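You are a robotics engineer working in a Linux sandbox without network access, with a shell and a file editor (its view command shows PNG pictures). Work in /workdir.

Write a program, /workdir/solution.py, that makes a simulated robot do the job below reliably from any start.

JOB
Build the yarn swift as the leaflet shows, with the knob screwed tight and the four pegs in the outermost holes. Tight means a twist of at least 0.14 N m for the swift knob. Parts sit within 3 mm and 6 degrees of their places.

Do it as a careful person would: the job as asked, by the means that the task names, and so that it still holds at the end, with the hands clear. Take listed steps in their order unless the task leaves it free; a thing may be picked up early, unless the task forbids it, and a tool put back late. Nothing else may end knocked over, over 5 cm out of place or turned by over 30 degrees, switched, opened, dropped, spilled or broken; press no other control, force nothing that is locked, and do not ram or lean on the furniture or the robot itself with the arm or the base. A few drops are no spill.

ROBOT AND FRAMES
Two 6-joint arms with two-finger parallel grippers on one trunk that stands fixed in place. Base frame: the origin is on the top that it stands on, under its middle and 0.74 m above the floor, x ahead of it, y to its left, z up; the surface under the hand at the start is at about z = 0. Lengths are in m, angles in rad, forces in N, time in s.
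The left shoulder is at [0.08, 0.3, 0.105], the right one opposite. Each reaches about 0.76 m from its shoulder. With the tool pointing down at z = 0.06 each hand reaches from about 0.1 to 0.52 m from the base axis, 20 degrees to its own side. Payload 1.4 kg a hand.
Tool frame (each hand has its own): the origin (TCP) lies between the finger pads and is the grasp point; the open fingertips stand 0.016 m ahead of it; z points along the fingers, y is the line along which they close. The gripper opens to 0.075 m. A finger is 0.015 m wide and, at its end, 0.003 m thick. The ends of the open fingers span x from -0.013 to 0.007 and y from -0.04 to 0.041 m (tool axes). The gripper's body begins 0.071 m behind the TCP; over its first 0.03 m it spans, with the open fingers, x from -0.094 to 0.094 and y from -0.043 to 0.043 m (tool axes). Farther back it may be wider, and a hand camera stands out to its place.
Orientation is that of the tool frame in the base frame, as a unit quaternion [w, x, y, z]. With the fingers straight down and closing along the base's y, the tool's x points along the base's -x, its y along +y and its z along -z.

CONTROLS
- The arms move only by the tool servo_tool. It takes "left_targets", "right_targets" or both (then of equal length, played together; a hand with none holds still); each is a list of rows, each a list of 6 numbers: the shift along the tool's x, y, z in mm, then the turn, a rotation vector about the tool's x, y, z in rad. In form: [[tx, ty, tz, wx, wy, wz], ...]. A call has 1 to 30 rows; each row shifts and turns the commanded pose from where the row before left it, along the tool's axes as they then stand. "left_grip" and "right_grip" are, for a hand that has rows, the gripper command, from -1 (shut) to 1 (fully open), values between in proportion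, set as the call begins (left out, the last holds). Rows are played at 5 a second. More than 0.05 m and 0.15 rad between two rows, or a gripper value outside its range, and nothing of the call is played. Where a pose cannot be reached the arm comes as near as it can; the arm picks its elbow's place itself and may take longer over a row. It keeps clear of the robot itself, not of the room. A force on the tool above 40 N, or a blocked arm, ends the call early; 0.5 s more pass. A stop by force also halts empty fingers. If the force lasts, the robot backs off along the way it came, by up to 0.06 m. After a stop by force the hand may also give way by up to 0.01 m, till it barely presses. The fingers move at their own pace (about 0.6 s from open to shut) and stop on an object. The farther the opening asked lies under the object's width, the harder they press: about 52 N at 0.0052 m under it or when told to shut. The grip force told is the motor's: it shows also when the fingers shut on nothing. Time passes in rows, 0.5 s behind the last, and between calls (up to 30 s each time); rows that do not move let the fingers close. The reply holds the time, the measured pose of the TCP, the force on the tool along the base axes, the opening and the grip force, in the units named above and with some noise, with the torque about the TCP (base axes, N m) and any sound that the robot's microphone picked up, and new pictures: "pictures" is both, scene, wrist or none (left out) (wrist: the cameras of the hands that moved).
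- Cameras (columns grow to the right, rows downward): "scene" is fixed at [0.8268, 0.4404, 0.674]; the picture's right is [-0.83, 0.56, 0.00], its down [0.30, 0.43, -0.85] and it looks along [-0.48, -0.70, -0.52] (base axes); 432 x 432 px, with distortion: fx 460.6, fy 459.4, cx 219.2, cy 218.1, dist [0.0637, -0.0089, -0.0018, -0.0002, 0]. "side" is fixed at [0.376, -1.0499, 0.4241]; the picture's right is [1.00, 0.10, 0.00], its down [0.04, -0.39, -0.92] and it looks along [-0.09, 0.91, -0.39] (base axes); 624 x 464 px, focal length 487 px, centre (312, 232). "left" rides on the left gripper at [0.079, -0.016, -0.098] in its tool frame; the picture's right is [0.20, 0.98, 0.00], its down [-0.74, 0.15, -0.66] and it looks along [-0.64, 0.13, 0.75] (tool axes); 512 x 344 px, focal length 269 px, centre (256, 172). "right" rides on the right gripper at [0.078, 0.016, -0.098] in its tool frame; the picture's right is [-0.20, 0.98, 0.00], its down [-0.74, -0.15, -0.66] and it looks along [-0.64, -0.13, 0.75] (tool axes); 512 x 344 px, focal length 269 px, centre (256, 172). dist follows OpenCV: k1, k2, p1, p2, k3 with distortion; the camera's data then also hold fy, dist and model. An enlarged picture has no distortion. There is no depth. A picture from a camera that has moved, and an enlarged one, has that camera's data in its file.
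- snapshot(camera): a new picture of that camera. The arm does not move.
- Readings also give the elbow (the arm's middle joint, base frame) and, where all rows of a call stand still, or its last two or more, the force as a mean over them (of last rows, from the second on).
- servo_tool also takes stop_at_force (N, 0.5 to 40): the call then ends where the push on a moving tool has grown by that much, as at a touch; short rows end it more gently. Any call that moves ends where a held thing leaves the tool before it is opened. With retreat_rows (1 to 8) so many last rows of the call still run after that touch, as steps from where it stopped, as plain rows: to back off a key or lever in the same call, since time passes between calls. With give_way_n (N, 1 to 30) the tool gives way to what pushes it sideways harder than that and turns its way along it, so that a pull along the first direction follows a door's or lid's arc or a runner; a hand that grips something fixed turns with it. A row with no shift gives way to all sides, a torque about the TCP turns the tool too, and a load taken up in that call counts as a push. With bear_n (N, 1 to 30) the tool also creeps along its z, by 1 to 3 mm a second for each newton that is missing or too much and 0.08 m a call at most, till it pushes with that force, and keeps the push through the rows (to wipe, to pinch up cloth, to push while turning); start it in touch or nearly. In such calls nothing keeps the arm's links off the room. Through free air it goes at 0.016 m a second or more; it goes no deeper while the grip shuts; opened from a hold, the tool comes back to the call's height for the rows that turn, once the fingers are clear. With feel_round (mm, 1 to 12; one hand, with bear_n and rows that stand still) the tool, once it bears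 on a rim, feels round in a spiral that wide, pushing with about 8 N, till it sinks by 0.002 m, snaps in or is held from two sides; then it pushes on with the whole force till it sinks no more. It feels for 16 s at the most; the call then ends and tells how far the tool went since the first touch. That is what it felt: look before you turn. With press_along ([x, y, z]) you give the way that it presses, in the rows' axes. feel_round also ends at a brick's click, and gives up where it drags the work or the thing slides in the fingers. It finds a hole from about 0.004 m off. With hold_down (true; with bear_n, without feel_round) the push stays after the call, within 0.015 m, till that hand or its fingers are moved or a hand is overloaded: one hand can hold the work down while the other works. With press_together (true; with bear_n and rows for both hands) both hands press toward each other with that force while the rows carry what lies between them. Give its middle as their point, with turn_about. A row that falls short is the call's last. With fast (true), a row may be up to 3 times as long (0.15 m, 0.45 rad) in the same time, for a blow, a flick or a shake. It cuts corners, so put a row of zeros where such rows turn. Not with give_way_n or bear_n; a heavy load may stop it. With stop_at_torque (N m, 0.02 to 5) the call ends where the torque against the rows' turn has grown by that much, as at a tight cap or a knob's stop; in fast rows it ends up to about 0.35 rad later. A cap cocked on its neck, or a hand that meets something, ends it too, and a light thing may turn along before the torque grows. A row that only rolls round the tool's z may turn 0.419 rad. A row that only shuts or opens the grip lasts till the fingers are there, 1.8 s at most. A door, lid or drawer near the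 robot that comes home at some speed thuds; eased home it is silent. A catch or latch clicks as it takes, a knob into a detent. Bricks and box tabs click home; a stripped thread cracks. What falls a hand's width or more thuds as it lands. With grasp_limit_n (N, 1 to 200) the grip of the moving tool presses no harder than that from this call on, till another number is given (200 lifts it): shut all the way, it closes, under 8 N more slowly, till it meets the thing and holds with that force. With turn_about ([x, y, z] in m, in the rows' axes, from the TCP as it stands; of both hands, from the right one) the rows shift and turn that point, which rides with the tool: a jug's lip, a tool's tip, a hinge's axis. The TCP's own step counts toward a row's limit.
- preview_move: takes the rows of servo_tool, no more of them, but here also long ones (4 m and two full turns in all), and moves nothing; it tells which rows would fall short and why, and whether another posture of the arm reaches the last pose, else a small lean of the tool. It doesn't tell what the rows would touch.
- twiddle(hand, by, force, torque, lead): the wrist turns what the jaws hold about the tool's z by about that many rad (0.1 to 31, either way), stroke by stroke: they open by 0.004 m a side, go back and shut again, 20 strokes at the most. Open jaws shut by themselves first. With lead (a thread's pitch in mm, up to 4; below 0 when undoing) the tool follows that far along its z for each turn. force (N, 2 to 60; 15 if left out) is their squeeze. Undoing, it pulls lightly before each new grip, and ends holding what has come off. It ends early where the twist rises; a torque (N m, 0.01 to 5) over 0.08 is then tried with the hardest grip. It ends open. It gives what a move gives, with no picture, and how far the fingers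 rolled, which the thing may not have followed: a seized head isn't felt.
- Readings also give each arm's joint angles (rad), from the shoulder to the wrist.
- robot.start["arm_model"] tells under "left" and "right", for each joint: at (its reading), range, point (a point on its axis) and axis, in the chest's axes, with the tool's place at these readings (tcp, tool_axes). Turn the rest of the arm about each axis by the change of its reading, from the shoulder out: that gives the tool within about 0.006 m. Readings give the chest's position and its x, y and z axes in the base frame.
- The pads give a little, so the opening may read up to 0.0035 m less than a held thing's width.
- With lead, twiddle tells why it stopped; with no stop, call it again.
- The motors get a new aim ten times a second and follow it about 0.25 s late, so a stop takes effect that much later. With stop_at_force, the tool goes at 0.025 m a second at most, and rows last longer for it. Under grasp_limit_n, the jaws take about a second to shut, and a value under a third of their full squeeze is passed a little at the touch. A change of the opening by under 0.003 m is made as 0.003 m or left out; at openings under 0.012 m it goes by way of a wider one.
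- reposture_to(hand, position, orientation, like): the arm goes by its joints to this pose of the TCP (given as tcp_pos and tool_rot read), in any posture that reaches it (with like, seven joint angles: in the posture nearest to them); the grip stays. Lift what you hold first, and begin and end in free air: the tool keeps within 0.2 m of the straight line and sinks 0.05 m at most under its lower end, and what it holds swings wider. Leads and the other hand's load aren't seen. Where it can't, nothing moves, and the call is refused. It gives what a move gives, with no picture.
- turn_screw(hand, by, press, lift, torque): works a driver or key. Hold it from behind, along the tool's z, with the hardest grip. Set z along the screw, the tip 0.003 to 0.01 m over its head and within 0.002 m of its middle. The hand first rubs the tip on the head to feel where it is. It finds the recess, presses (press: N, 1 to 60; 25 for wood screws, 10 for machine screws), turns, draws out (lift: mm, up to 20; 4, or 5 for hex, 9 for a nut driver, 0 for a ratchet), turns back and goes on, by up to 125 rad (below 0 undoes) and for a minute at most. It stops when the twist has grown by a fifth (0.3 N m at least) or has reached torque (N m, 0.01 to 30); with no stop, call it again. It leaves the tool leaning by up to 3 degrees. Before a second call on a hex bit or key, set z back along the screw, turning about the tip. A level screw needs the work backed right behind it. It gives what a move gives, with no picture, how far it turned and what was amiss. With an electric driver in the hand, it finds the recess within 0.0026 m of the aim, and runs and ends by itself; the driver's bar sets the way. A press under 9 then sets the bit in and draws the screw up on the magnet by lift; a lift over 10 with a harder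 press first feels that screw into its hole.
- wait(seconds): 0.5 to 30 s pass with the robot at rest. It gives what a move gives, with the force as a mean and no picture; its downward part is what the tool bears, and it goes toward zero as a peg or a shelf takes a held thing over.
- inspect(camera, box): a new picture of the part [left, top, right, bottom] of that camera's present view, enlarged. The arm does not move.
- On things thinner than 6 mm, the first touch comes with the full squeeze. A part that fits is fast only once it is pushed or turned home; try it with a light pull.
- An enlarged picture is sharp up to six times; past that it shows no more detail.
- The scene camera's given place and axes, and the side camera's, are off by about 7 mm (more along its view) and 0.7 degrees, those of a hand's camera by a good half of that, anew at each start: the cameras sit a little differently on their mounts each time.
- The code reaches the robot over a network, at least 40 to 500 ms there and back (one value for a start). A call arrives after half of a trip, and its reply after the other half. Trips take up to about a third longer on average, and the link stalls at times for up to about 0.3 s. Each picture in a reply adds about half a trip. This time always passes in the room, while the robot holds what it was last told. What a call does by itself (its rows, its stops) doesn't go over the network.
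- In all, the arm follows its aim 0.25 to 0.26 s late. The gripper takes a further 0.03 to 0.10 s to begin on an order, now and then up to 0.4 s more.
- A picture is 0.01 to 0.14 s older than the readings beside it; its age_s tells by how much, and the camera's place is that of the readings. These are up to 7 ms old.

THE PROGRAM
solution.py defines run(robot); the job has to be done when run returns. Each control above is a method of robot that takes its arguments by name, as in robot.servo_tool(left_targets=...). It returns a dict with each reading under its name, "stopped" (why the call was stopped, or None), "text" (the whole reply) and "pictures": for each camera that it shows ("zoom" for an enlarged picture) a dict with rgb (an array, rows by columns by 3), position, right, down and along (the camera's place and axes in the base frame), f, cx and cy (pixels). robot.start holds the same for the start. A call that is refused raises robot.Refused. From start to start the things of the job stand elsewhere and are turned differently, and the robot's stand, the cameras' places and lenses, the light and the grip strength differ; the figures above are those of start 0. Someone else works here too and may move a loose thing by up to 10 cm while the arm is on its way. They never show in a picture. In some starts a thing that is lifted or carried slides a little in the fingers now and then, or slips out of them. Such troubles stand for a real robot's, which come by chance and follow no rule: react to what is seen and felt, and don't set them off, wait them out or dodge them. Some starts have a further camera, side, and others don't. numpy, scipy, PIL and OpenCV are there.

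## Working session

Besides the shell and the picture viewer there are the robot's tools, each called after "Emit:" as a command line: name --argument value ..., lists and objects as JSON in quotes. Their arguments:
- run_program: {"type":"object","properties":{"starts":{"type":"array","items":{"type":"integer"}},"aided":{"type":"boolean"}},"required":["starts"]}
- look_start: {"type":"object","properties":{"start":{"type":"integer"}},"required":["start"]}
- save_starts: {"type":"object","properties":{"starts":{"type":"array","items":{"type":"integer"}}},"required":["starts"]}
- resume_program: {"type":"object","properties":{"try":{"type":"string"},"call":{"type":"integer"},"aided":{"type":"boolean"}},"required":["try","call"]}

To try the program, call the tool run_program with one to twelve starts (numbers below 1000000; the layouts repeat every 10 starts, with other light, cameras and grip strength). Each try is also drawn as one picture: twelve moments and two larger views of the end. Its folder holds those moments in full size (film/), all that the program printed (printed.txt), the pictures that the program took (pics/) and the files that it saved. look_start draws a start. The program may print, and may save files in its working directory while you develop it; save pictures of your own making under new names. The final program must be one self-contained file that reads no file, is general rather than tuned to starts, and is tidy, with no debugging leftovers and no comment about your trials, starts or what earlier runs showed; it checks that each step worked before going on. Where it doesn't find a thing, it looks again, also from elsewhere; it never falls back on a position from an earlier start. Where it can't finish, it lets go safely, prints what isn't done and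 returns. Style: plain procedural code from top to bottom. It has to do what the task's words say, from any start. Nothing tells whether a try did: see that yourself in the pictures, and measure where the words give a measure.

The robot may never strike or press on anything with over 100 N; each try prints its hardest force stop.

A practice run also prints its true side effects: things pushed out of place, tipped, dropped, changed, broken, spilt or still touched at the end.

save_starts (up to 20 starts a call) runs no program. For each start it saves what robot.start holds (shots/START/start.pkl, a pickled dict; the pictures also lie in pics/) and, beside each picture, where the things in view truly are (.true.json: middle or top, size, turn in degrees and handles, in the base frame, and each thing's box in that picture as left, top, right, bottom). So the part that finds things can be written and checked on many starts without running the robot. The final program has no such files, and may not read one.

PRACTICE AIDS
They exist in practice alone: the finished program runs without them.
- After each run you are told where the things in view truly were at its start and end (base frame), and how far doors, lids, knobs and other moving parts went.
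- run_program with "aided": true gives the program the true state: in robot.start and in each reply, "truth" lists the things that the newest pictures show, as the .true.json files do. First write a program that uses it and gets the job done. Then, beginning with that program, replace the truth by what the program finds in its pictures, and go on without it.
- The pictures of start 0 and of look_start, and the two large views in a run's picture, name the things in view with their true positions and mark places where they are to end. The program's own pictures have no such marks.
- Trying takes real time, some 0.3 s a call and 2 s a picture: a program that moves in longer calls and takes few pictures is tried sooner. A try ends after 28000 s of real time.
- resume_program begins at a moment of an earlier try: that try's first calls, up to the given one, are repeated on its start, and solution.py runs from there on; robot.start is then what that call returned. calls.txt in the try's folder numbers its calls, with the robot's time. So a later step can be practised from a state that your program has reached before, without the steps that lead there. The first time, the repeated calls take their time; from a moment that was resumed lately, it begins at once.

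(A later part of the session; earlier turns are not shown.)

```bash
cd /workdir; ls; wc -l src/*.py dev/*.py; cat mk.sh lg.sh; cat src/a_base.py src/b_shapes.py
```

```text
__pycache__
dev
kin.py
lg.sh
mk.sh
mm.py
mont.py
pics
runs
shots
show.py
solution.py
src
start0
    88 src/a_base.py
    96 src/b_shapes.py
   150 src/c_edges.py
   131 src/d_scene.py
   190 src/e_arm.py
   187 src/f_find.py
   127 src/g_plan.py
   166 src/h_handle.py
   247 src/z_run.py
   106 dev/b_shapes_param.py
    17 dev/ba.py
    51 dev/ba2.py
    50 dev/cal.py
    43 dev/calf.py
     9 dev/devlib.py
    20 dev/e1.py
    14 dev/e2.py
    12 dev/e3.py
    16 dev/e4.py
    27 dev/exp1.py
    61 dev/exp2.py
    30 dev/exp3.py
    19 dev/jt.py
    19 dev/kf.py
    51 dev/kf2.py
     8 dev/kf3.py
    25 dev/ov.py
    17 dev/plot.py
     9 dev/restore.py
     7 dev/t1.py
    12 dev/t10.py
    17 dev/t11.py
    18 dev/t12.py
    15 dev/t13.py
    21 dev/t14.py
    21 dev/t2.py
     7 dev/t3.py
     8 dev/t4.py
    13 dev/t5.py
     6 dev/t6.py
    24 dev/t7.py
    17 dev/t8.py
    22 dev/t9.py
    60 dev/wrap.py
    31 dev/xlib.py
  2285 total
#!/bin/bash
cd /workdir; cat src/*.py > solution.py; [ "$1" = final ] || cat dev/wrap.py >> solution.py; python -m py_compile solution.py
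#!/bin/bash
grep -v "^ *File\|^    [a-z~^ ]*[~^]\|^    [a-z]" runs/$1/log.txt | sed -E "s/<thread_on//; s/<build//; s/<set_peg//; s/<screw_knob//; s/<start_knob//; s/<push_in//; s/ +/ /g; s/\[ /[/g; s/'//g; s/([0-9])\. /\1 /g; s/([0-9])\.\]/\1]/g; s/ F\[/ F[/; s/(\.[0-9])[0-9]+/\1/g" | cut -c1-${2:-170}
"""Builds the yarn swift with one arm, guided by that hand's camera.

A model of the kit is fitted to the edges in every picture. That tells where the hand truly is, where the
parts lie and how a held part sits in the fingers; the moves are then corrected for the joints' play.
"""
from copy import copy
from itertools import product
from types import SimpleNamespace

import cv2
import numpy as np
from scipy.linalg import eigh
from scipy.optimize import least_squares
from scipy.spatial.transform import Rotation

UP = np.array([0.0, 0.0, 1.0])
MM = 0.001
DEG = np.pi / 180


class Setback(Exception):
    """Something that ends the present try at a step."""


# ---------------------------------------------------------------- poses

def turn(vector):
    return cv2.Rodrigues(np.array(vector, float))[0]


def turn_vector(rotation):
    return Rotation.from_matrix(rotation).as_rotvec()


def pose(rotation, position):
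    frame = np.eye(4)
    frame[:3, :3], frame[:3, 3] = rotation, position
    return frame


def flat(x, y, z, yaw=0.0):
    return pose(turn(UP * yaw), [x, y, z])


def raised(frame, height):
    return pose(frame[:3, :3], frame[:3, 3] + UP * height)


def inverse(frame):
    return pose(frame[:3, :3].T, -frame[:3, :3].T @ frame[:3, 3])


def place(frame, points):
    return np.asarray(points, float) @ frame[:3, :3].T + frame[:3, 3]


def nudge(frame, step):
    """The frame shifted and turned by six numbers along its own axes."""
    return frame @ pose(turn(step[3:]), step[:3])


def step_between(first, second):
    """The six numbers that nudge the first frame onto the second."""
    gap = inverse(first) @ second
    return np.r_[gap[:3, 3], turn_vector(gap[:3, :3])]


def six(*values):
    """Three lengths in mm and three angles in degrees, as metres and radians."""
    return np.array(values) * np.repeat([MM, DEG], 3)


def yaw_of(frame):
    return np.arctan2(frame[1, 0], frame[0, 0])


def tilt_of(frame):
    return np.arccos(np.clip(frame[2, 2], -1, 1))


def wrap(angle, period=2 * np.pi):
    return (angle + period / 2) % period - period / 2


def unit(vectors):
    return vectors / np.maximum(np.linalg.norm(vectors, axis=-1, keepdims=True), 1e-12)


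# ---------------------------------------------------------------- the shapes of the kit and the fingers (in mm)

# What things are made of, and how that looks beside the mat: log red/green, log green/blue, log brightness.
MAT, RED, YELLOW, PALE, WHITE, STEEL, PURPLE, TABLE, FINGER = range(9)
LOOKS = np.array([[0, 0, 0], [0.43, 0.32, -0.2], [0.22, 0.32, 0.1], [0.14, 0.27, 0.05], [0, 0, 0.35], [0, 0, 0.3],
                  [0.25, -0.35, -0.3], [0.23, 0.29, -0.1], [0, 0, -0.9]])


def solid(low, high, stuff):
    """The convex body between two rings of corners: its planes, and points along its edges."""
    count = len(low)
    corners = np.vstack([low, high]) * MM
    ring, after = np.arange(count), (np.arange(count) + 1) % count
    faces = [corners[[i, j, count + j, count + i]] for i, j in zip(ring, after)] + [corners[:count], corners[count:]]
    middle = corners.mean(0)
    normals = unit(np.array([np.cross(face, np.roll(face, -1, 0)).sum(0) for face in faces]))
    centres = np.array([face.mean(0) for face in faces])
    normals *= np.sign(np.sum(normals * (centres - middle), 1))[:, None]
    edges = []
    for i, j in zip(ring, after):
        for a, b, left, right in ((j, count + j, i, j), (i, j, i, count), (count + i, count + j, i, count + 1)):
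            along = corners[b] - corners[a]
            pieces = int(np.linalg.norm(along) / (4 * MM)) + 1
            for share in (np.arange(pieces) + 0.5) / pieces:
                edges.append(np.r_[corners[a] + share * along, along / pieces, normals[left], normals[right], count > 8])
    return dict(normals=normals, offsets=np.sum(normals * centres, 1), middle=middle, stuff=stuff, corners=corners,
                radius=np.linalg.norm(corners - middle, axis=1).max(), edges=np.array(edges))


def slab(outline, width, stuff, y=0.0):
    """An outline of x and z, drawn out along y."""
    return solid(*[[(x, y + side * width / 2, z) for x, z in outline] for side in (-1, 1)], stuff)


def block(x0, x1, z0, z1, width, stuff, y=0.0):
    return slab([(x0, z0), (x1, z0), (x1, z1), (x0, z1)], width, stuff, y)


def circle(radius, z, count=24):
    angles = np.arange(count) * 2 * np.pi / count
    return np.c_[radius * np.cos(angles), radius * np.sin(angles), np.full(count, float(z))]


def lathe(profile, stuff):
    """A turned body from pairs of radius and height."""
    return [solid(circle(*low), circle(*high), stuff) for low, high in zip(profile, profile[1:]) if high[1] > low[1]]


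def bar(length, width, height, notch, notch_up, stuff):
    """A bar with a half-lap notch in its middle and a bevel at each end."""
    def level(z):
        return z if notch_up else height - z
    end, gap = length / 2, notch / 2
    outline = [(gap, 0), (end, 0), (end, height - 3), (end - 3, height), (gap, height)]
    halves = [slab([(side * x, level(z)) for x, z in outline], width, stuff) for side in (-1, 1)]
    return halves + [block(-gap, gap, level(0), level(height / 2 - 0.2), width, stuff)]


def shape(solids, holes=()):
    """Solids and holes (x, z, radius), with all their edge points in one table."""
    spokes = circle(1, 0, 12)
    rims = [np.c_[(spokes * radius + [x, 0, z]) * MM, np.cross(UP, spokes) * radius * MM / 2,
                  np.tile(UP, (12, 1)), -spokes, np.full(12, 2)] for x, z, radius in holes]
    table = np.vstack([body['edges'] for body in solids] + rims)
    corners = np.vstack([body['corners'] for body in solids])
    return dict(solids=solids, point=table[:, :3], tangent=table[:, 3:6], left=table[:, 6:9], right=table[:, 9:12],
                round=table[:, 12] == 1, rim=table[:, 12] == 2, size=np.ptp(corners, axis=0), stuff=solids[0]['stuff'])


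def finger(side):
    levels = [(16, -5.1, 6.1, 2.9), (-9, -25, 6.8, 6.4), (-53, -45, 8, 23), (-71, -45, 8, 23)]
    rings = [[(back, 0, z), (front, 0, z), (front, side * thick, z), (back, side * thick, z)]
             for z, back, front, thick in levels]
    return shape([solid(low, high, FINGER) for low, high in zip(rings, rings[1:])])


PEG_HOLES = [(side * x, 18, 4.9) for side in (-1, 1) for x in (110, 145, 180)]
SHAPES = {
    'foot': shape(bar(219.8, 35.75, 20, 37.3, True, RED) + lathe([(4, 10), (4, 61)], STEEL)),
    'cross foot': shape(bar(219.8, 35.75, 20, 37.3, False, RED), [(0, 20, 4.5)]),
    'spacer': shape(lathe([(21.9, 0), (21.9, 11.8)], WHITE), [(0, 12, 4.5)]),
    'lower arm': shape(bar(399.8, 29.85, 18, 31.4, True, YELLOW), PEG_HOLES + [(0, 8.8, 4.5)]),
    'upper arm': shape(bar(399.8, 29.85, 18, 31.4, False, YELLOW), PEG_HOLES + [(0, 18, 4.5)]),
    'knob': shape(lathe([(11, 0), (11, 5), (15.9, 7.8), (15.9, 17.5), (15, 20), (6, 23)], RED)),
    'peg': shape(lathe([(4.6, 0), (4.6, 16), (7.85, 16), (7.85, 73), (6.5, 78.5), (8.7, 83.6), (6, 91.6)], RED)),
    'rack': shape([block(-107.5, 107.5, 0, 18, 34, PALE)]),
    'board': shape([block(-312.2, 312.2, 0, 8, 324.4, MAT)]
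                   + [block(side * 320, side * 312.2, 0, 8.04, 340, PURPLE) for side in (-1, 1)]
                   + [block(-312.2, 312.2, 0, 8.04, 7.8, PURPLE, side * 166.1) for side in (-1, 1)]),
    'finger -': finger(-1),
    'finger +': finger(1),
}
MAT_TOP = 8 * MM
BOLT_TOP = 61 * MM
```

```bash
cd /workdir; cat src/c_edges.py src/d_scene.py
```

```text
# ---------------------------------------------------------------- fitting shapes to the edges in a picture
# A "body" is a shape with a pose in the camera's frame.

def project(picture, points):
    return points[..., :2] / np.maximum(points[..., 2:], 1e-3) * picture['f'] + [picture['cx'], picture['cy']] - 0.5


def rays_of(picture, pixels):
    pixels = np.asarray(pixels, float)
    return np.concatenate([(pixels + 0.5 - [picture['cx'], picture['cy']]) / picture['f'], np.ones(pixels.shape[:-1] + (1,))], -1)


def in_frame(picture, pixels):
    """Which pixels lie within the picture and above the gripper's body."""
    height, width = picture['rgb'].shape[:2]
    return (pixels > 5).all(-1) & (pixels < [width - 5, 0.82 * height]).all(-1)


def cast(bodies, rays):
    """What each ray meets first: its depth, the body's number, the stuff and the normal."""
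    depth, owner = np.full(len(rays), np.inf), np.full(len(rays), -1)
    stuff, normal = np.full(len(rays), TABLE), np.zeros((len(rays), 3))
    ways = unit(rays)
    for number, (form, frame) in enumerate(bodies):
        for body in form['solids']:
            middle = place(frame, body['middle'])
            near = np.flatnonzero(np.maximum(ways @ middle, 0) ** 2 >= middle @ middle - body['radius'] ** 2)
            if not len(near):
                continue
            normals = body['normals'] @ frame[:3, :3].T
            slope = rays[near] @ normals.T
            reach = (body['offsets'] + normals @ frame[:3, 3]) / np.where(np.abs(slope) < 1e-12, 1e-12, slope)
            entering = np.where(slope < 0, reach, -np.inf)
            face, enter = entering.argmax(1), entering.max(1)
            hit = (enter < np.where(slope >= 0, reach, np.inf).min(1)) & (enter > 0) & (enter < depth[near])
            index = near[hit]
            depth[index], owner[index], stuff[index], normal[index] = enter[hit], number, body['stuff'], normals[face[hit]]
    return depth, owner, stuff, normal


def edges_in_view(picture, bodies, up):
    """The edge points that the picture should show, each with the change of look across it."""
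    found = []
    for number, (form, frame) in enumerate(bodies):
        point = place(frame, form['point'])
        left, right = form['left'] @ frame[:3, :3].T, form['right'] @ frame[:3, :3].T
        faces_left, faces_right = np.sum(left * point, 1) < 0, np.sum(right * point, 1) < 0
        crease = faces_left & faces_right & (np.sum(left * right, 1) < 0.5)
        pixel = project(picture, point)
        keep = np.where(form['rim'], np.sum(left * unit(point), 1) < -0.3, (faces_left != faces_right) | crease)
        keep &= (point[:, 2] > 0.02) & (point[:, 2] < 0.6) & in_frame(picture, pixel)
        index = np.flatnonzero(keep)
        along = project(picture, point[index] + form['tangent'][index] @ frame[:3, :3].T) - pixel[index]
        across = unit(along)[:, ::-1] * [1, -1]
        inward = project(picture, point[index] + right[index] * MM) - pixel[index]
        across[form['rim'][index] & (np.sum(across * inward, 1) < 0)] *= -1
        found.append(dict(body=np.full(len(index), number), index=index, local=form['point'][index], point=point[index],
                          pixel=pixel[index], across=across, length=np.linalg.norm(along, axis=1), rim=form['rim'][index],
                          round=form['round'][index], left=left[index], right=right[index]))
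    edges = {key: np.concatenate([entry[key] for entry in found]) for key in found[0]}
    depth = cast(bodies, edges['point'] / edges['point'][:, 2:])[0]
    edges = subset(edges, depth > edges['point'][:, 2] - 0.7 * MM)
    count = len(edges['body'])
    beside = np.vstack([edges['pixel'] - 2 * edges['across'], edges['pixel'] + 2 * edges['across']])
    depth, owner, stuff, normal = [value.reshape(2, count, *value.shape[1:]) for value in cast(bodies, rays_of(picture, beside))]
    own = owner == edges['body']
    adjoining = own & (edges['round'] | (np.maximum(np.sum(normal * edges['left'], 2), np.sum(normal * edges['right'], 2)) > 0.9))
    behind = ~adjoining & (depth > edges['point'][:, 2] - 3 * MM)
    same_face = (stuff[0] == stuff[1]) & (np.sum(normal[0] * normal[1], 1) > 0.5)
    look = LOOKS[stuff]
    look[..., 2] -= np.where(owner < 0, 0, 0.45 * (1 - np.clip(normal @ up, 0, 1)) * (stuff != FINGER))
    edges['contrast'] = np.where(edges['rim'][:, None], [0, 0, -0.9], look[1] - look[0])
    edges['stuff'] = stuff.T
    edges['either'] = (stuff == WHITE).any(0) & (stuff == MAT).any(0)
    plain = adjoining.any(0) & (adjoining | behind).all(0) & ~same_face
    plain &= np.linalg.norm(edges['contrast'], axis=1) > 0.15
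    plain &= (stuff != STEEL).all(0) & ((stuff != TABLE).all(0) | (stuff == RED).any(0) | (stuff == FINGER).any(0))
    return subset(edges, np.where(edges['rim'], own.all(0) & same_face, plain) & (edges['length'] > 0.2))


def subset(table, choice):
    return {key: value[choice] for key, value in table.items()}


def look_of(rgb):
    logs = np.log(rgb + 6.0)
    return np.stack([logs[..., 0] - logs[..., 1], logs[..., 1] - logs[..., 2], np.log(rgb.mean(-1) + 6.0)], -1)


def sample(image, pixels):
    pixels = pixels.astype(np.float32)
    return cv2.remap(image, pixels[..., 0], pixels[..., 1], cv2.INTER_LINEAR, borderMode=cv2.BORDER_REPLICATE)


def agreement(edges, steps):
    """How well changes of look agree with those across the edges: 1 where they are the same."""
    wanted, steps = edges['contrast'] * [1, 1, 0.45], steps * [1, 1, 0.45]
    along = np.einsum('ijk,ik->ij', steps, unit(wanted))
    along = np.where(edges['either'][:, None], np.abs(along), along)
    aside = np.sqrt(np.maximum(np.sum(steps ** 2, 2) - along ** 2, 0))
    return (along - 0.4 * aside) / np.maximum(np.linalg.norm(wanted, axis=1), 0.12)[:, None]


def edge_scores(picture, edges, reach):
    """How well the picture shows each edge at half-pixel steps across it, and the colours there."""
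    offsets = np.arange(-2 * reach - 8, 2 * reach + 9) / 2
    pixels = edges['pixel'][:, None] + offsets[:, None] * edges['across'][:, None]
    sideways = edges['across'][:, None, ::-1] * [0.8, -0.8] * ~edges['rim'][:, None, None]
    image = picture['rgb'].astype(np.float32)
    colours = sum(sample(image, pixels + k * sideways) for k in (-1, 0, 1)) / 3
    look = look_of(colours)
    return agreement(edges, look[:, 11:-5] - look[:, 5:-11]), colours


def met_under(picture, edges, moves):
    """For each move of the edges, given in the camera's frame, the length of them that the picture shows."""
    look = look_of(cv2.GaussianBlur(picture['rgb'].astype(np.float32), (0, 0), 1))
    pixels = project(picture, np.einsum('mij,pj->pmi', moves[:, :3, :3], edges['point']) + moves[:, :3, 3])
    across = 2.5 * edges['across'][:, None]
    scores = agreement(edges, sample(look, pixels + across) - sample(look, pixels - across))
    return np.minimum(edges['length'], 8) * np.where(edges['rim'], 2, 1) @ np.clip(scores, 0, 0.7)


def match_edges(picture, edges, reach):
    """For each edge up to three places across it where the picture shows such an edge, with their scores."""
    score, colours = edge_scores(picture, edges, reach)
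    peak = np.zeros_like(score)
    inner = score[:, 1:-1]
    peak[:, 1:-1] = np.where((inner > score[:, :-2]) & (inner >= score[:, 2:]) & (inner > 0.2), inner, 0)
    best = np.argsort(-peak, 1)[:, :3]
    rows = np.arange(len(score))[:, None]
    window = colours[rows[..., None], best[..., None] + 8 + np.arange(-5, 6)]
    change = unit(window[:, :, -2:].mean(2) - window[:, :, :2].mean(2))
    slope = np.maximum(np.einsum('ijkc,ijc->ijk', np.diff(window, axis=2), change), 0) ** 2
    shift = slope @ (np.arange(10) - 4.5) / np.maximum(slope.sum(2), 1e-6)
    return (best + shift) / 2 - reach, np.minimum(peak[rows, best], 1)


def best_shift(picture, edges, reach):
    """The shift in the picture at which the most edges are met."""
    score = np.clip(edge_scores(picture, edges, reach)[0], 0, 1).astype(np.float32)
    score = cv2.blur(cv2.dilate(score, np.ones((1, 7))), (5, 1))
    grid = np.mgrid[-reach:reach + 1:2, -reach:reach + 1:2].reshape(2, -1).T
    grid = grid[np.linalg.norm(grid, axis=1) <= reach]
    column = np.rint((edges['across'] @ grid.T + reach) * 2).astype(int)
    weight = np.minimum(edges['length'], 6) * np.where(edges['rim'], 2, 1)
    total = weight @ np.take_along_axis(score, column, 1)
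    return grid[np.argmax(total * (1 - 0.1 * np.sum(grid ** 2, 1) / reach ** 2))]


# ---------------------------------------------------------------- the scene: what is where
# Each thing has a pose on another thing (or in the room), the pose that was expected, and the doubt about that.

FIXED = six(0, 0, 0, 0, 0, 0)
LYING = six(1.2, 1.2, 0, 0, 0, 0.6)
ROUGH = six(8, 8, 0, 0, 0, 3)
READ = six(3, 3, 3, 0.7, 0.7, 0.7)
GRIPPED = six(2, 0.7, 2, 0.7, 2, 1)
SLIDES = np.array([pose(turn([0, angle * DEG, 0]), [x * MM, 0, z * MM])
                   for x, z, angle in product(np.arange(-12, 13, 1.5), np.arange(-4.5, 13, 1.5), range(-20, 21, 2))])


def thing(kind, frame, doubt, on=None):
    return SimpleNamespace(kind=kind, pose=frame, expected=frame, doubt=doubt, on=on, seen=0.0, support=1.0)


def chain(scene, name):
    """The thing's name, and the names of all that it rests on."""
    return [name] + chain(scene, scene[name].on) if name else []


def where(scene, name):
    return where(scene, scene[name].on) @ scene[name].pose if name else np.eye(4)


def frames_in_camera(scene):
    room = inverse(where(scene, 'camera'))
    return {name: room @ where(scene, name) for name in scene}


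def scene_edges(scene, picture, fingers):
    """The edges in view, with their thing's name: those of the fingers, or those that no finger adjoins."""
    frames = frames_in_camera(scene)
    names = [name for name in scene if scene[name].kind]
    edges = edges_in_view(picture, [(SHAPES[scene[name].kind], frames[name]) for name in names], where(scene, 'camera')[2, :3])
    edges['name'] = np.array(names)[edges['body']]
    at_finger = edges['stuff'] == FINGER
    if fingers:
        edges['contrast'] = np.sign(edges['contrast'][:, 2:]) * [0.1, 0.2, 1.0]
        return subset(edges, ~at_finger.all(1) & (edges['local'][:, 2] > -50 * MM))
    return subset(edges, ~at_finger.any(1))


def fit(scene, picture, reaches, fingers=False):
    """A copy of the scene, moved within its doubts till its edges meet those in the picture."""
    scene = {name: copy(item) for name, item in scene.items()}
    for reach in reaches:
        edges = scene_edges(scene, picture, fingers)
        if not len(edges['name']):
            break
        offsets, scores = match_edges(picture, edges, reach)
        own = {name: edges['name'] == name for name in scene}
        rides = {name: sum(own[other] for other in scene if name in chain(scene, other)) - (name in chain(scene, 'camera'))
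                 for name in scene if scene[name].doubt.any()}
        free = [name for name in rides if np.any(rides[name]) or name == 'hand']
        stiffness = 1 / np.maximum(np.concatenate([scene[name].doubt for name in free]), 1e-7) ** 2
        for scale in np.geomspace(reach / 1.5, reach / 6, 4):
            frames = frames_in_camera(scene)
            point = np.zeros_like(edges['point'])
            for name in scene:
                point[own[name]] = place(frames[name], edges['local'][own[name]])
            misses = offsets - np.sum((project(picture, point) - edges['pixel']) * edges['across'], 1)[:, None]
            trust = scores / (1 + (misses / scale) ** 2) ** 2
            best = np.arange(len(trust)), trust.argmax(1)
            weight = trust[best] * np.minimum(edges['length'], 6) / 6 / max(scale, 1.2) ** 2
            pull = np.c_[edges['across'], -np.sum(edges['across'] * point[:, :2], 1) / point[:, 2]] * picture['f'] / point[:, 2:]
            slopes = np.hstack([np.c_[pull @ frames[name][:3, :3], np.cross(point - frames[name][:3, 3], pull) @ frames[name][:3, :3]]
                                * rides[name][:, None] for name in free])
            back = np.concatenate([step_between(scene[name].pose, scene[name].expected) for name in free])
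            steps = np.linalg.solve(slopes.T @ (slopes * weight[:, None]) + np.diag(stiffness),
                                    slopes.T @ (weight * misses[best]) + stiffness * back)
            for name, step in zip(free, steps.reshape(-1, 6)):
                scene[name].pose = nudge(scene[name].pose, step)
    return scene


def judge(scene, picture):
    """Notes for each thing how much of its edge should show and what share does, in its worst direction.

    Returns the length of edge that is met, less that which is missed."""
    edges = scene_edges(scene, picture, False)
    met = np.zeros(len(edges['name']), bool)
    if len(met):
        offsets, scores = match_edges(picture, edges, 3)
        met = ((np.abs(offsets) < 1.3) & (scores > 0)).any(1)
    frames = frames_in_camera(scene)
    for name, item in scene.items():
        own = subset(edges, edges['name'] == name)
        pull = np.c_[own['across'], -np.sum(own['across'] * own['point'][:, :2], 1) / own['point'][:, 2]]
        pull = unit(pull @ frames[name][:3, :2]) * np.sqrt(own['length'])[:, None]
        found = pull[met[edges['name'] == name]]
        item.shown, item.met = np.sum(pull ** 2), np.sum(found ** 2)
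        item.seen = np.linalg.eigvalsh(pull.T @ pull)[0]
        item.support = eigh(found.T @ found + 2 * np.eye(2), pull.T @ pull + 3 * np.eye(2), eigvals_only=True)[0]
    return edges['length'] @ np.where(met, 1, -1)


def shifted_camera(scene, picture, reach):
    """A copy of the scene with the hand turned about its camera so that the most edges in the room are met."""
    edges = scene_edges(scene, picture, False)
    edges = subset(edges, np.array(['hand' not in chain(scene, name) for name in edges['name']], bool))
    across, down = best_shift(picture, edges, reach) / picture['f'] if len(edges['name']) else (0, 0)
    hand = copy(scene['hand'])
    hand.pose = nudge(where(scene, 'camera'), [0, 0, 0, down, -across, 0]) @ inverse(scene['camera'].pose)
    return {**scene, 'hand': hand}


def slid_load(scene, picture, name):
    """Copies of the scene with the held part slid between the fingers to where most of its edges are met."""
    edges, camera = scene_edges(scene, picture, False), scene['camera'].pose
    edges = subset(edges, edges['name'] == name)
    slides = SLIDES[SLIDES[:, 0, 0] == 1] if name in ('spacer', 'knob') else SLIDES
    met = met_under(picture, edges, inverse(camera) @ slides @ camera) if len(edges['name']) else []
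    return [{**scene, name: thing(scene[name].kind, slide @ scene[name].pose, GRIPPED, 'hand')} for slide in slides[np.argsort(met)[-4:]]]


def follow_picture(scene, picture, held):
    """The best of several fits: from the expected view, from a shifted one, and with the held part slid."""
    fits = [fit(scene, picture, (10, 5, 3))]
    shifted = shifted_camera(scene, picture, 24)
    if np.linalg.norm(step_between(shifted['hand'].pose, scene['hand'].pose)[3:]) * picture['f'] > 5:
        fits.append(fit(shifted, picture, (10, 5, 3)))
    best = max(fits, key=lambda fitted: judge(fitted, picture))
    if held and best[held].support < (0.3 if held == 'knob' else 0.7):
        fits = [best] + [fit(slid, picture, (5, 3)) for slid in slid_load(best, picture, held)]
        for fitted in fits[1:]:
            judge(fitted, picture)
        best = max(fits, key=lambda fitted: fitted[held].met / (fitted[held].shown + 50) + 0.1 * (fitted is fits[0]))
    return best
```

```bash
cd /workdir; cat src/e_arm.py src/f_find.py
```

```text
# ---------------------------------------------------------------- the arm
# The true joint angles are the readings plus the gears' backlash and a bias, which each picture renews. They
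# trail the command by the friction's play and by a sag, which each free move renews.

JOINTS = [0, 1, 3, 4, 5, 6]
SHOULDER = 1
PLAY = np.array([0.009, 0.011, 0.012, 0.010, 0.0105, 0.011])
BACKLASH = np.array([0.0025, 0.0005, 0.0005, 0.002, 0.0013, 0.0012])
SCATTER = 0.002
DOWN = np.diag([-1.0, 1.0, -1.0])
STILL = [0.0] * 6
OPEN = 75 * MM


def arm_of(start, hand):
    model = start['arm_model'][hand]
    chest = pose(np.eye(3), start['chest position'])
    points = place(chest, model['point'])[JOINTS]
    return SimpleNamespace(axes=unit(np.array(model['axis']))[JOINTS], points=points, base=points[0] * [1, 1, 0],
                           at=np.array(model['at'])[JOINTS], limits=np.array(model['range'])[JOINTS],
                           tool=chest @ pose(turn(turn_vector(np.array(model['tool_axes']).T)), model['tcp']))


def forward(arm, joints):
    """The tool's pose, and how each joint shifts and turns it."""
    frame, axes, points = np.eye(4), [], []
    for axis, point, angle in zip(arm.axes, arm.points, joints - arm.at):
        axes.append(frame[:3, :3] @ axis)
        points.append(place(frame, point))
        rotation = turn(axis * angle)
        frame = frame @ pose(rotation, point - rotation @ point)
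    frame = frame @ arm.tool
    return frame, np.c_[np.cross(axes, frame[:3, 3] - np.array(points)), axes].T


def tool_at(arm, joints):
    return forward(arm, joints)[0]


def bearing(arm, position):
    return np.arctan2(position[1] - arm.base[1], position[0] - arm.base[0])


def joints_for(arm, frame, joints=None):
    """The joint angles for a tool pose, whatever their limits; not numbers where there are none."""
    if joints is None:
        azimuth = bearing(arm, frame[:3, 3])
        joints = np.array([azimuth, 0.2, 1.8, 1.1, 1.57, wrap(azimuth - yaw_of(frame) - np.pi)])
    for _ in range(20):
        reached, slopes = forward(arm, joints)
        error = np.r_[frame[:3, 3] - reached[:3, 3], turn_vector(frame[:3, :3] @ reached[:3, :3].T)]
        if np.abs(error).max() < 1e-6:
            return joints
        step = np.linalg.lstsq(slopes, error, rcond=1e-6)[0]
        joints = joints + step * min(1, 0.5 / np.abs(step).max())
    return np.full(6, np.nan)


def joint_room(job, joints):
    """How far the nearest joint is from its limit."""
    room = np.minimum(joints - job.bias - job.arm.limits[:, 0], job.arm.limits[:, 1] - joints + job.bias).min()
    return room if np.isfinite(room) else -1.0


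def read_pose(reply, hand):
    w, x, y, z = reply[hand + '_tool_rot']
    return pose(Rotation.from_quat([x, y, z, w]).as_matrix(), reply[hand + '_tcp_pos'])


def camera_pose(picture):
    axes = np.array([picture['right'], picture['down'], picture['along']]).T
    return pose(turn(turn_vector(axes)), picture['position'])


def note(job, reply):
    """Takes a reply's readings into the scene."""
    job.reply = reply
    read = joints_for(job.arm, read_pose(reply, job.hand), np.array(reply[job.hand + '_joint angles'])[JOINTS])
    job.joints = np.clip(job.joints, read - BACKLASH, read + BACKLASH)
    job.width = reply[job.hand + '_width']
    job.scene['hand'].pose = job.scene['hand'].expected = tool_at(job.arm, job.joints + job.bias)
    job.scene['finger -'].pose, job.scene['finger +'].pose = flat(0, -job.width / 2, 0), flat(0, job.width / 2, 0)


def servo(job, rows, opening=None, **options):
    if opening is not None:
        options[job.hand + '_grip'] = float(np.clip(2 * opening / OPEN - 1, -1, 1))
    note(job, job.robot.servo_tool(**{job.hand + '_targets': rows}, **options))
    if job.reply['stopped']:
        job.command = job.joints + job.sag


def play(job, commands, **options):
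    """Sends joint commands as rows, split where they are too long."""
    way = [job.command]
    for joints in commands:
        step = step_between(tool_at(job.arm, way[-1]), tool_at(job.arm, joints))
        way += list(np.linspace(way[-1], joints, int(max(np.linalg.norm(step[:3]) / 0.04, np.linalg.norm(step[3:]) / 0.14)) + 2)[1:])
    for first in range(0, len(way) - 1, 30):
        frames = [tool_at(job.arm, joints) for joints in way[first:first + 31]]
        job.command = way[first:first + 31][-1]
        servo(job, [(step_between(a, b) / np.repeat([MM, 1], 3)).tolist() for a, b in zip(frames, frames[1:])], **options)
        if job.reply['stopped']:
            raise Setback('the move was stopped: ' + str(job.reply['stopped']))


def follow(job, path, free=True, **options):
    """Goes through true joint angles, leading each joint by its play in the way that it has to go."""
    before, slack = job.joints + job.bias, job.command - job.joints - job.sag
    commands, travelled = [], np.zeros(6)
    for joints in path:
        step = joints - before
        slack = np.where(step == 0, slack, np.clip(slack + 15 * step, -job.play, job.play))
        travelled = np.where(travelled * step >= 0, travelled + step, step)
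        commands.append(np.clip(joints - job.bias + job.sag + slack, *(job.arm.limits + [0.01, -0.01]).T))
        before = joints
    play(job, commands + commands[-1:] * 4 * free, **options)
    if free:
        slack, way = job.command - job.joints - job.sag, np.sign(travelled) * (np.abs(travelled) > 0.003)
        surprise = slack - np.where(way, way * job.play, np.clip(slack, -1.2 * job.play, 1.2 * job.play))
        job.sag = job.sag + 0.25 * surprise
        job.play = np.clip(job.play + 0.1 * way * surprise * (np.abs(travelled) < 0.15), 0.5 * PLAY, 2 * PLAY)


def line(job, joints, goal, pace):
    """The joint angles along a straight way to the goal, in steps of the given length."""
    start = tool_at(job.arm, joints)
    step = step_between(start, goal)
    count = int(max(np.linalg.norm(step[:3]) / pace, np.linalg.norm(step[3:]) / 0.08)) + 1
    path = [joints]
    for share in np.arange(1, count + 1) / count:
        path.append(joints_for(job.arm, nudge(start, step * share), path[-1]))
        if joint_room(job, path[-1]) < min(0, joint_room(job, joints)):
            return path[1:-1]
    return path[1:]


def sweep(job, first, last):
    """The joint angles between two postures, setting off and arriving gently."""
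    slopes = [forward(job.arm, first + share * (last - first))[1] @ (last - first) for share in (0, 0.5, 1)]
    count = int(max(max(np.linalg.norm(slope[:3]) / 0.018, np.linalg.norm(slope[3:]) / 0.06) for slope in slopes)) + 2
    return [first + (last - first) * (1 - np.cos(np.pi * i / count)) / 2 for i in range(1, count + 1)]


def go_straight(job, goal, pace=8 * MM, **options):
    path = line(job, job.joints + job.bias, goal, pace)
    if not path:
        raise Setback('a pose is out of reach')
    follow(job, path, **options)


def slopes_at(job, point):
    """How each joint shifts a point of the tool and turns the tool."""
    frame, slopes = forward(job.arm, job.joints + job.bias)
    return np.vstack([slopes[:3] + np.cross(slopes[3:].T, frame[:3, :3] @ point).T, slopes[3:]])


def adjust(job, error, slopes):
    """Makes up for an error, given in tolerances, with no more joints than pay: each one lands with some scatter."""
    options = []
    for used in product((0, 1), repeat=6):
        step = used * np.linalg.lstsq(slopes * used, error, rcond=1e-6)[0]
        cost = np.sum((error - slopes @ step) ** 2) + np.sum((slopes * used * SCATTER) ** 2) + 0.05 * sum(used)
        options.append((cost + 100 * step @ step, step))
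    step = min(options[1:], key=lambda option: option[0])[1]
    rise = min(step[SHOULDER], 0) * np.eye(6)[SHOULDER]
    follow(job, [job.joints + job.bias + part for part in (rise, (rise + step) / 2, step)])


def dip(job, depth, point=(0, 0, 0)):
    """Lowers a point of the tool by the shoulder alone, as that keeps the aim."""
    step = np.eye(6)[SHOULDER] * -depth / slopes_at(job, point)[2, SHOULDER]
    follow(job, [job.joints + job.bias + step * share for share in (0.25, 0.5, 0.75, 1)], free=False)


def swivel(job, start, centre, angle, drop=0.0):
    """The joint angles that turn a tool pose about the upright through a point, as far as the wrist goes."""
    path = [job.joints + job.bias]
    for share in np.arange(1, 30) / 29:
        joints = joints_for(job.arm, flat(*centre[:2], -drop * share, angle * share) @ flat(*-centre[:2], 0) @ start, path[-1])
        if joint_room(job, joints) < min(0.1, joint_room(job, path[-1])):
            break
        path.append(joints)
    return path


def set_fingers(job, opening, **options):
    servo(job, [STILL] * 3, opening, **options)


# ---------------------------------------------------------------- finding the board and the parts
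# Pictures are redrawn as seen from straight above, on a grid of cells in a given frame.

def from_above(image, picture, camera, frame, xs, ys, height):
    """The image's values on a level grid; not numbers where the picture does not reach."""
    points = place(inverse(camera) @ frame, np.stack([*np.meshgrid(xs, ys), np.full((len(ys), len(xs)), height)], -1))
    slope = points[..., :2] / np.maximum(points[..., 2:], 1e-3)
    spread = np.minimum(np.sum(slope ** 2, -1, keepdims=True), 2)
    k1, k2 = picture.get('dist', (0, 0))[:2]
    pixels = slope * (1 + k1 * spread + k2 * spread ** 2) * picture['f'] + [picture['cx'], picture['cy']] - 0.5
    values = sample(image.astype(np.float32), np.clip(pixels, -9, 9999))
    values[(pixels < 0).any(-1) | (pixels > image.shape[1::-1]).any(-1)] = np.nan
    return values


def stencil(length, width, yaw, cell, reach):
    """How far each cell of a square lies outside a turned rectangle, along it and across it."""
    x, y = np.meshgrid(*[np.arange(-int(reach / cell), int(reach / cell) + 1) * cell] * 2)
    return np.abs(x * np.cos(yaw) + y * np.sin(yaw)) - length / 2, np.abs(y * np.cos(yaw) - x * np.sin(yaw)) - width / 2


def mean_over(image, mask):
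    return cv2.filter2D(image, -1, (mask / mask.sum()).astype(np.float32), borderType=cv2.BORDER_CONSTANT)


def purple_of(picture):
    """The thin purple lines in a picture."""
    look = look_of(cv2.GaussianBlur(picture['rgb'], (0, 0), 0.7).astype(np.float32))
    purple = (look[..., 0] - look[..., 1] > 0.25) & (look[..., 1] < -0.08) & (look[..., 0] > -0.05)
    return purple & (look[..., 0] + look[..., 1] < 0.25)


def board_in(pictures):
    """The board's rough pose from its purple binding, or None."""
    cell, (length, width, _) = 8 * MM, SHAPES['board']['size']
    xs, ys = np.arange(-0.4, 1.0, cell), np.arange(-1.0, 1.0, cell)
    shown = np.zeros((len(ys), len(xs)), np.float32)
    for picture in pictures:
        purple = cv2.dilate(purple_of(picture).astype(np.uint8), np.ones((3, 3)))
        shown = np.fmax(shown, from_above(purple, picture, camera_pose(picture), np.eye(4), xs, ys, MAT_TOP))
    near = cv2.GaussianBlur(cv2.dilate(shown, np.ones((3, 3))), (0, 0), 1)
    found = []
    for yaw in np.arange(0, 180, 2) * DEG:
        outside = np.maximum(*stencil(length - cell, width - cell, yaw, cell, 0.38))
        score = mean_over(near, np.abs(outside) < cell / 2) - 2 * mean_over(near, outside < -5 * cell)
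        row, column = np.unravel_index(score.argmax(), score.shape)
        found.append((score.max(), xs[column], ys[row], yaw))
    score, x, y, yaw = max(found)
    return flat(x, y, 0, yaw) if score > 0.3 else None


def fit_mount(scene, pictures):
    """Where the camera sits on the hand, from the outline of the fingers against a bright background."""
    picture = {**pictures[0], 'rgb': np.sort([picture['rgb'] for picture in pictures], 0)[-2]}
    hand = {name: copy(scene[name]) for name in ('hand', 'camera', 'finger -', 'finger +')}
    given, hand['camera'].doubt = hand['camera'].pose, six(4, 4, 6, 0.45, 0.45, 0.45)
    edges = scene_edges(hand, picture, True)
    score = cv2.dilate(np.clip(edge_scores(picture, edges, 40)[0], 0, 1), np.ones((1, 5)))
    shifts = np.array(list(product(range(-10, 11), range(-10, 11), range(-16, 17, 2)))) * MM
    offsets = np.sum((project(picture, edges['point'] - shifts[:, None]) - edges['pixel']) * edges['across'], 2)
    met = score[np.arange(len(score)), np.rint(2 * np.clip(offsets + 40, 0, 80)).astype(int)] @ edges['length']
    hand['camera'].pose = given @ flat(*shifts[met.argmax()])
    return fit(hand, picture, (8, 6, 4, 3), fingers=True)['camera'].pose


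def fit_board(job, views):
    """The board's pose and the joints' bias at which the binding lies on the board's outline in all views."""
    rays = []
    for view in views:
        pixels = np.argwhere(purple_of(view.picture))[:, ::-1]
        pixels = pixels[in_frame(view.picture, pixels)]
        rays.append(rays_of(view.picture, pixels[::len(pixels) // 300 + 1]))
    rough, half = job.scene['board'].pose, SHAPES['board']['size'][:2] / 2 - 3 * MM

    def misses(values):
        board, found = rough @ flat(values[0], values[1], 0, values[2]), [values / np.repeat([0.05, 0.02], [3, 6])]
        for view, ways in zip(views, rays):
            camera = inverse(board) @ tool_at(job.arm, view.joints + values[3:]) @ job.scene['camera'].pose
            ways = ways @ camera[:3, :3].T
            reach = (camera[2, 3] - 6 * MM) / np.maximum(-ways[:, 2], 0.1)
            found.append(np.max(np.abs(camera[:2, 3] + ways[:, :2] * reach[:, None]) - half, 1) / (0.02 * reach))
        return np.concatenate(found)

    values = np.zeros(9)
    for scale in (6, 2, 1):
        values = least_squares(misses, values, loss='cauchy', f_scale=scale, x_scale=0.01, max_nfev=15).x
    return rough @ flat(values[0], values[1], 0, values[2]), values[3:]


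def covered(scene, picture):
    """The pixels that known things, the fingers and the gripper's body take up."""
    height, width = picture['rgb'].shape[:2]
    mask, frames = np.zeros((height, width), np.uint8), frames_in_camera(scene)
    for name, item in scene.items():
        for body in SHAPES[item.kind]['solids'] if item.kind not in (None, 'board') else []:
            corners = place(frames[name], body['corners'])
            outline = np.clip(project(picture, corners[corners[:, 2] > 0.01]), -9999, 9999)
            if len(outline) > 2:
                cv2.fillConvexPoly(mask, cv2.convexHull(outline.astype(np.int32)), 1)
    pixels = np.stack(np.meshgrid(np.arange(width), np.arange(height)), -1)
    return (cv2.dilate(mask, np.ones((7, 7))) > 0) | ~in_frame(picture, pixels)


def seen_from(scene, view):
    """The scene with the hand and its fingers as they were for an earlier picture."""
    return {**scene, **view.hand}


def likeness(scene, view, stuff):
    """How much each pixel looks like that stuff, from 0 to 1; not numbers where known things hide the mat."""
    scene, picture = seen_from(scene, view), view.picture
    look = look_of(cv2.GaussianBlur(picture['rgb'], (0, 0), 0.8).astype(np.float32))
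    hidden = covered(scene, picture)
    grey = ~hidden & (np.abs(look[..., :2]) < 0.2).all(-1)
    if grey.any():
        look -= np.median(look[grey], 0)
    wood = np.clip((look[..., 1] - 0.08) / 0.12, 0, 1)
    red = np.clip((look[..., 0] - 0.55 * look[..., 1] - 0.11) / 0.08, 0, 1)
    white = np.clip(0.4 + look[..., 2] / 0.6, 0, 1)
    like = red * wood if stuff == RED else white * (1 - wood) if stuff == WHITE else wood * (1 - red)
    return np.where(hidden, np.nan, like)


def candidates(scene, views, kind, attitude):
    """The likeliest poses of a part of that kind that rests on the mat in that attitude."""
    cell, form, board = 3 * MM, SHAPES[kind], scene['board'].pose
    corners = place(attitude, form['point'])
    (length, width, _), low = np.ptp(corners, axis=0), corners.min(0)
    half = SHAPES['board']['size'][:2] / 2
    xs, ys = [np.arange(-side - 0.06, side + 0.06, cell) for side in half]
    layers = np.array([from_above(likeness(scene, view, form['stuff']), view.picture, where(seen_from(scene, view), 'camera'),
                                  board, xs, ys, MAT_TOP + 10 * MM) for view in views])
    known = np.isfinite(layers).sum(0)
    like = np.where(known > 0, np.nansum(layers, 0) / np.maximum(known, 1), 0.4).astype(np.float32)
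    like[(np.abs(ys)[:, None] > half[1] - 6 * MM) | (np.abs(xs) > half[0] - 6 * MM)] = 0.4
    yaws = np.arange(0, np.pi, 10 * MM / length) if length > 1.5 * width else [0.0]
    scores = []
    for yaw in yaws:
        along, across = stencil(length, width, yaw, cell, length / 2 + 0.025)
        outside = np.maximum(along, across) if len(yaws) > 1 else np.hypot(along + length / 2, across + width / 2) - width / 2
        inside, around = outside < -2 * MM, (outside > 4 * MM) & (outside < 16 * MM)
        ends = np.abs(along) < 16 * MM
        against = around * (1 + 3 * ends) + 100 * (kind == 'spacer') * (outside < 4 * MM - width / 2)
        scores.append(mean_over(like, inside * (1 + 3 * ends)) - mean_over(like, against))
    score, best = np.max(scores, 0), np.argmax(scores, 0)
    peaks = np.argwhere((score == cv2.dilate(score, np.ones((13, 13)))) & (score > max(0.08, 0.5 * score.max())))
    centring = flat(-low[0] - length / 2, -low[1] - width / 2, MAT_TOP - low[2]) @ attitude
    return [board @ flat(xs[column], ys[row], 0, yaws[best[row, column]]) @ centring
            for row, column in sorted(peaks, key=lambda peak: -score[tuple(peak)])[:4]]


def weigh(scene, views, name, item):
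    """Fits a thing at a rough pose; returns the share and the length of its edge that the views show, and its pose."""
    def with_part(view):
        return {**seen_from(scene, view), name: thing(item.kind, frame, item.doubt, item.on)}

    def in_sight(view):
        edges = scene_edges(with_part(view), view.picture, False)
        return edges['length'][edges['name'] == name].sum()

    frame = item.pose
    best = sorted(views, key=in_sight)[-3:]
    for view in best:
        frame = fit(with_part(view), view.picture, (12, 6, 3))[name].pose
    met = shown = 0
    for view in best:
        fitted = fit(with_part(view), view.picture, (6, 3))
        judge(fitted, view.picture)
        met, shown = met + fitted[name].met, shown + fitted[name].shown
    return met / (shown + 20), 2 * met - shown, frame


def find_part(scene, views, name, kind):
    """Puts a part into the scene where the views show it best; returns whether they do."""
    twin = {'foot': 'cross foot', 'cross foot': 'foot', 'lower arm': 'upper arm', 'upper arm': 'lower arm'}.get(kind)
    best = 0.6
    for frame in candidates(scene, views, kind, np.eye(4)):
        share, gain, fitted = weigh(scene, views, name, thing(kind, frame, ROUGH))
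        if share > best and (not twin or gain > weigh(scene, views, name, thing(twin, fitted, ROUGH))[1]):
            best, found = share, fitted
        if best > 0.8:
            break
    if best > 0.6:
        scene[name] = thing(kind, found, LYING)
    return best > 0.6
```

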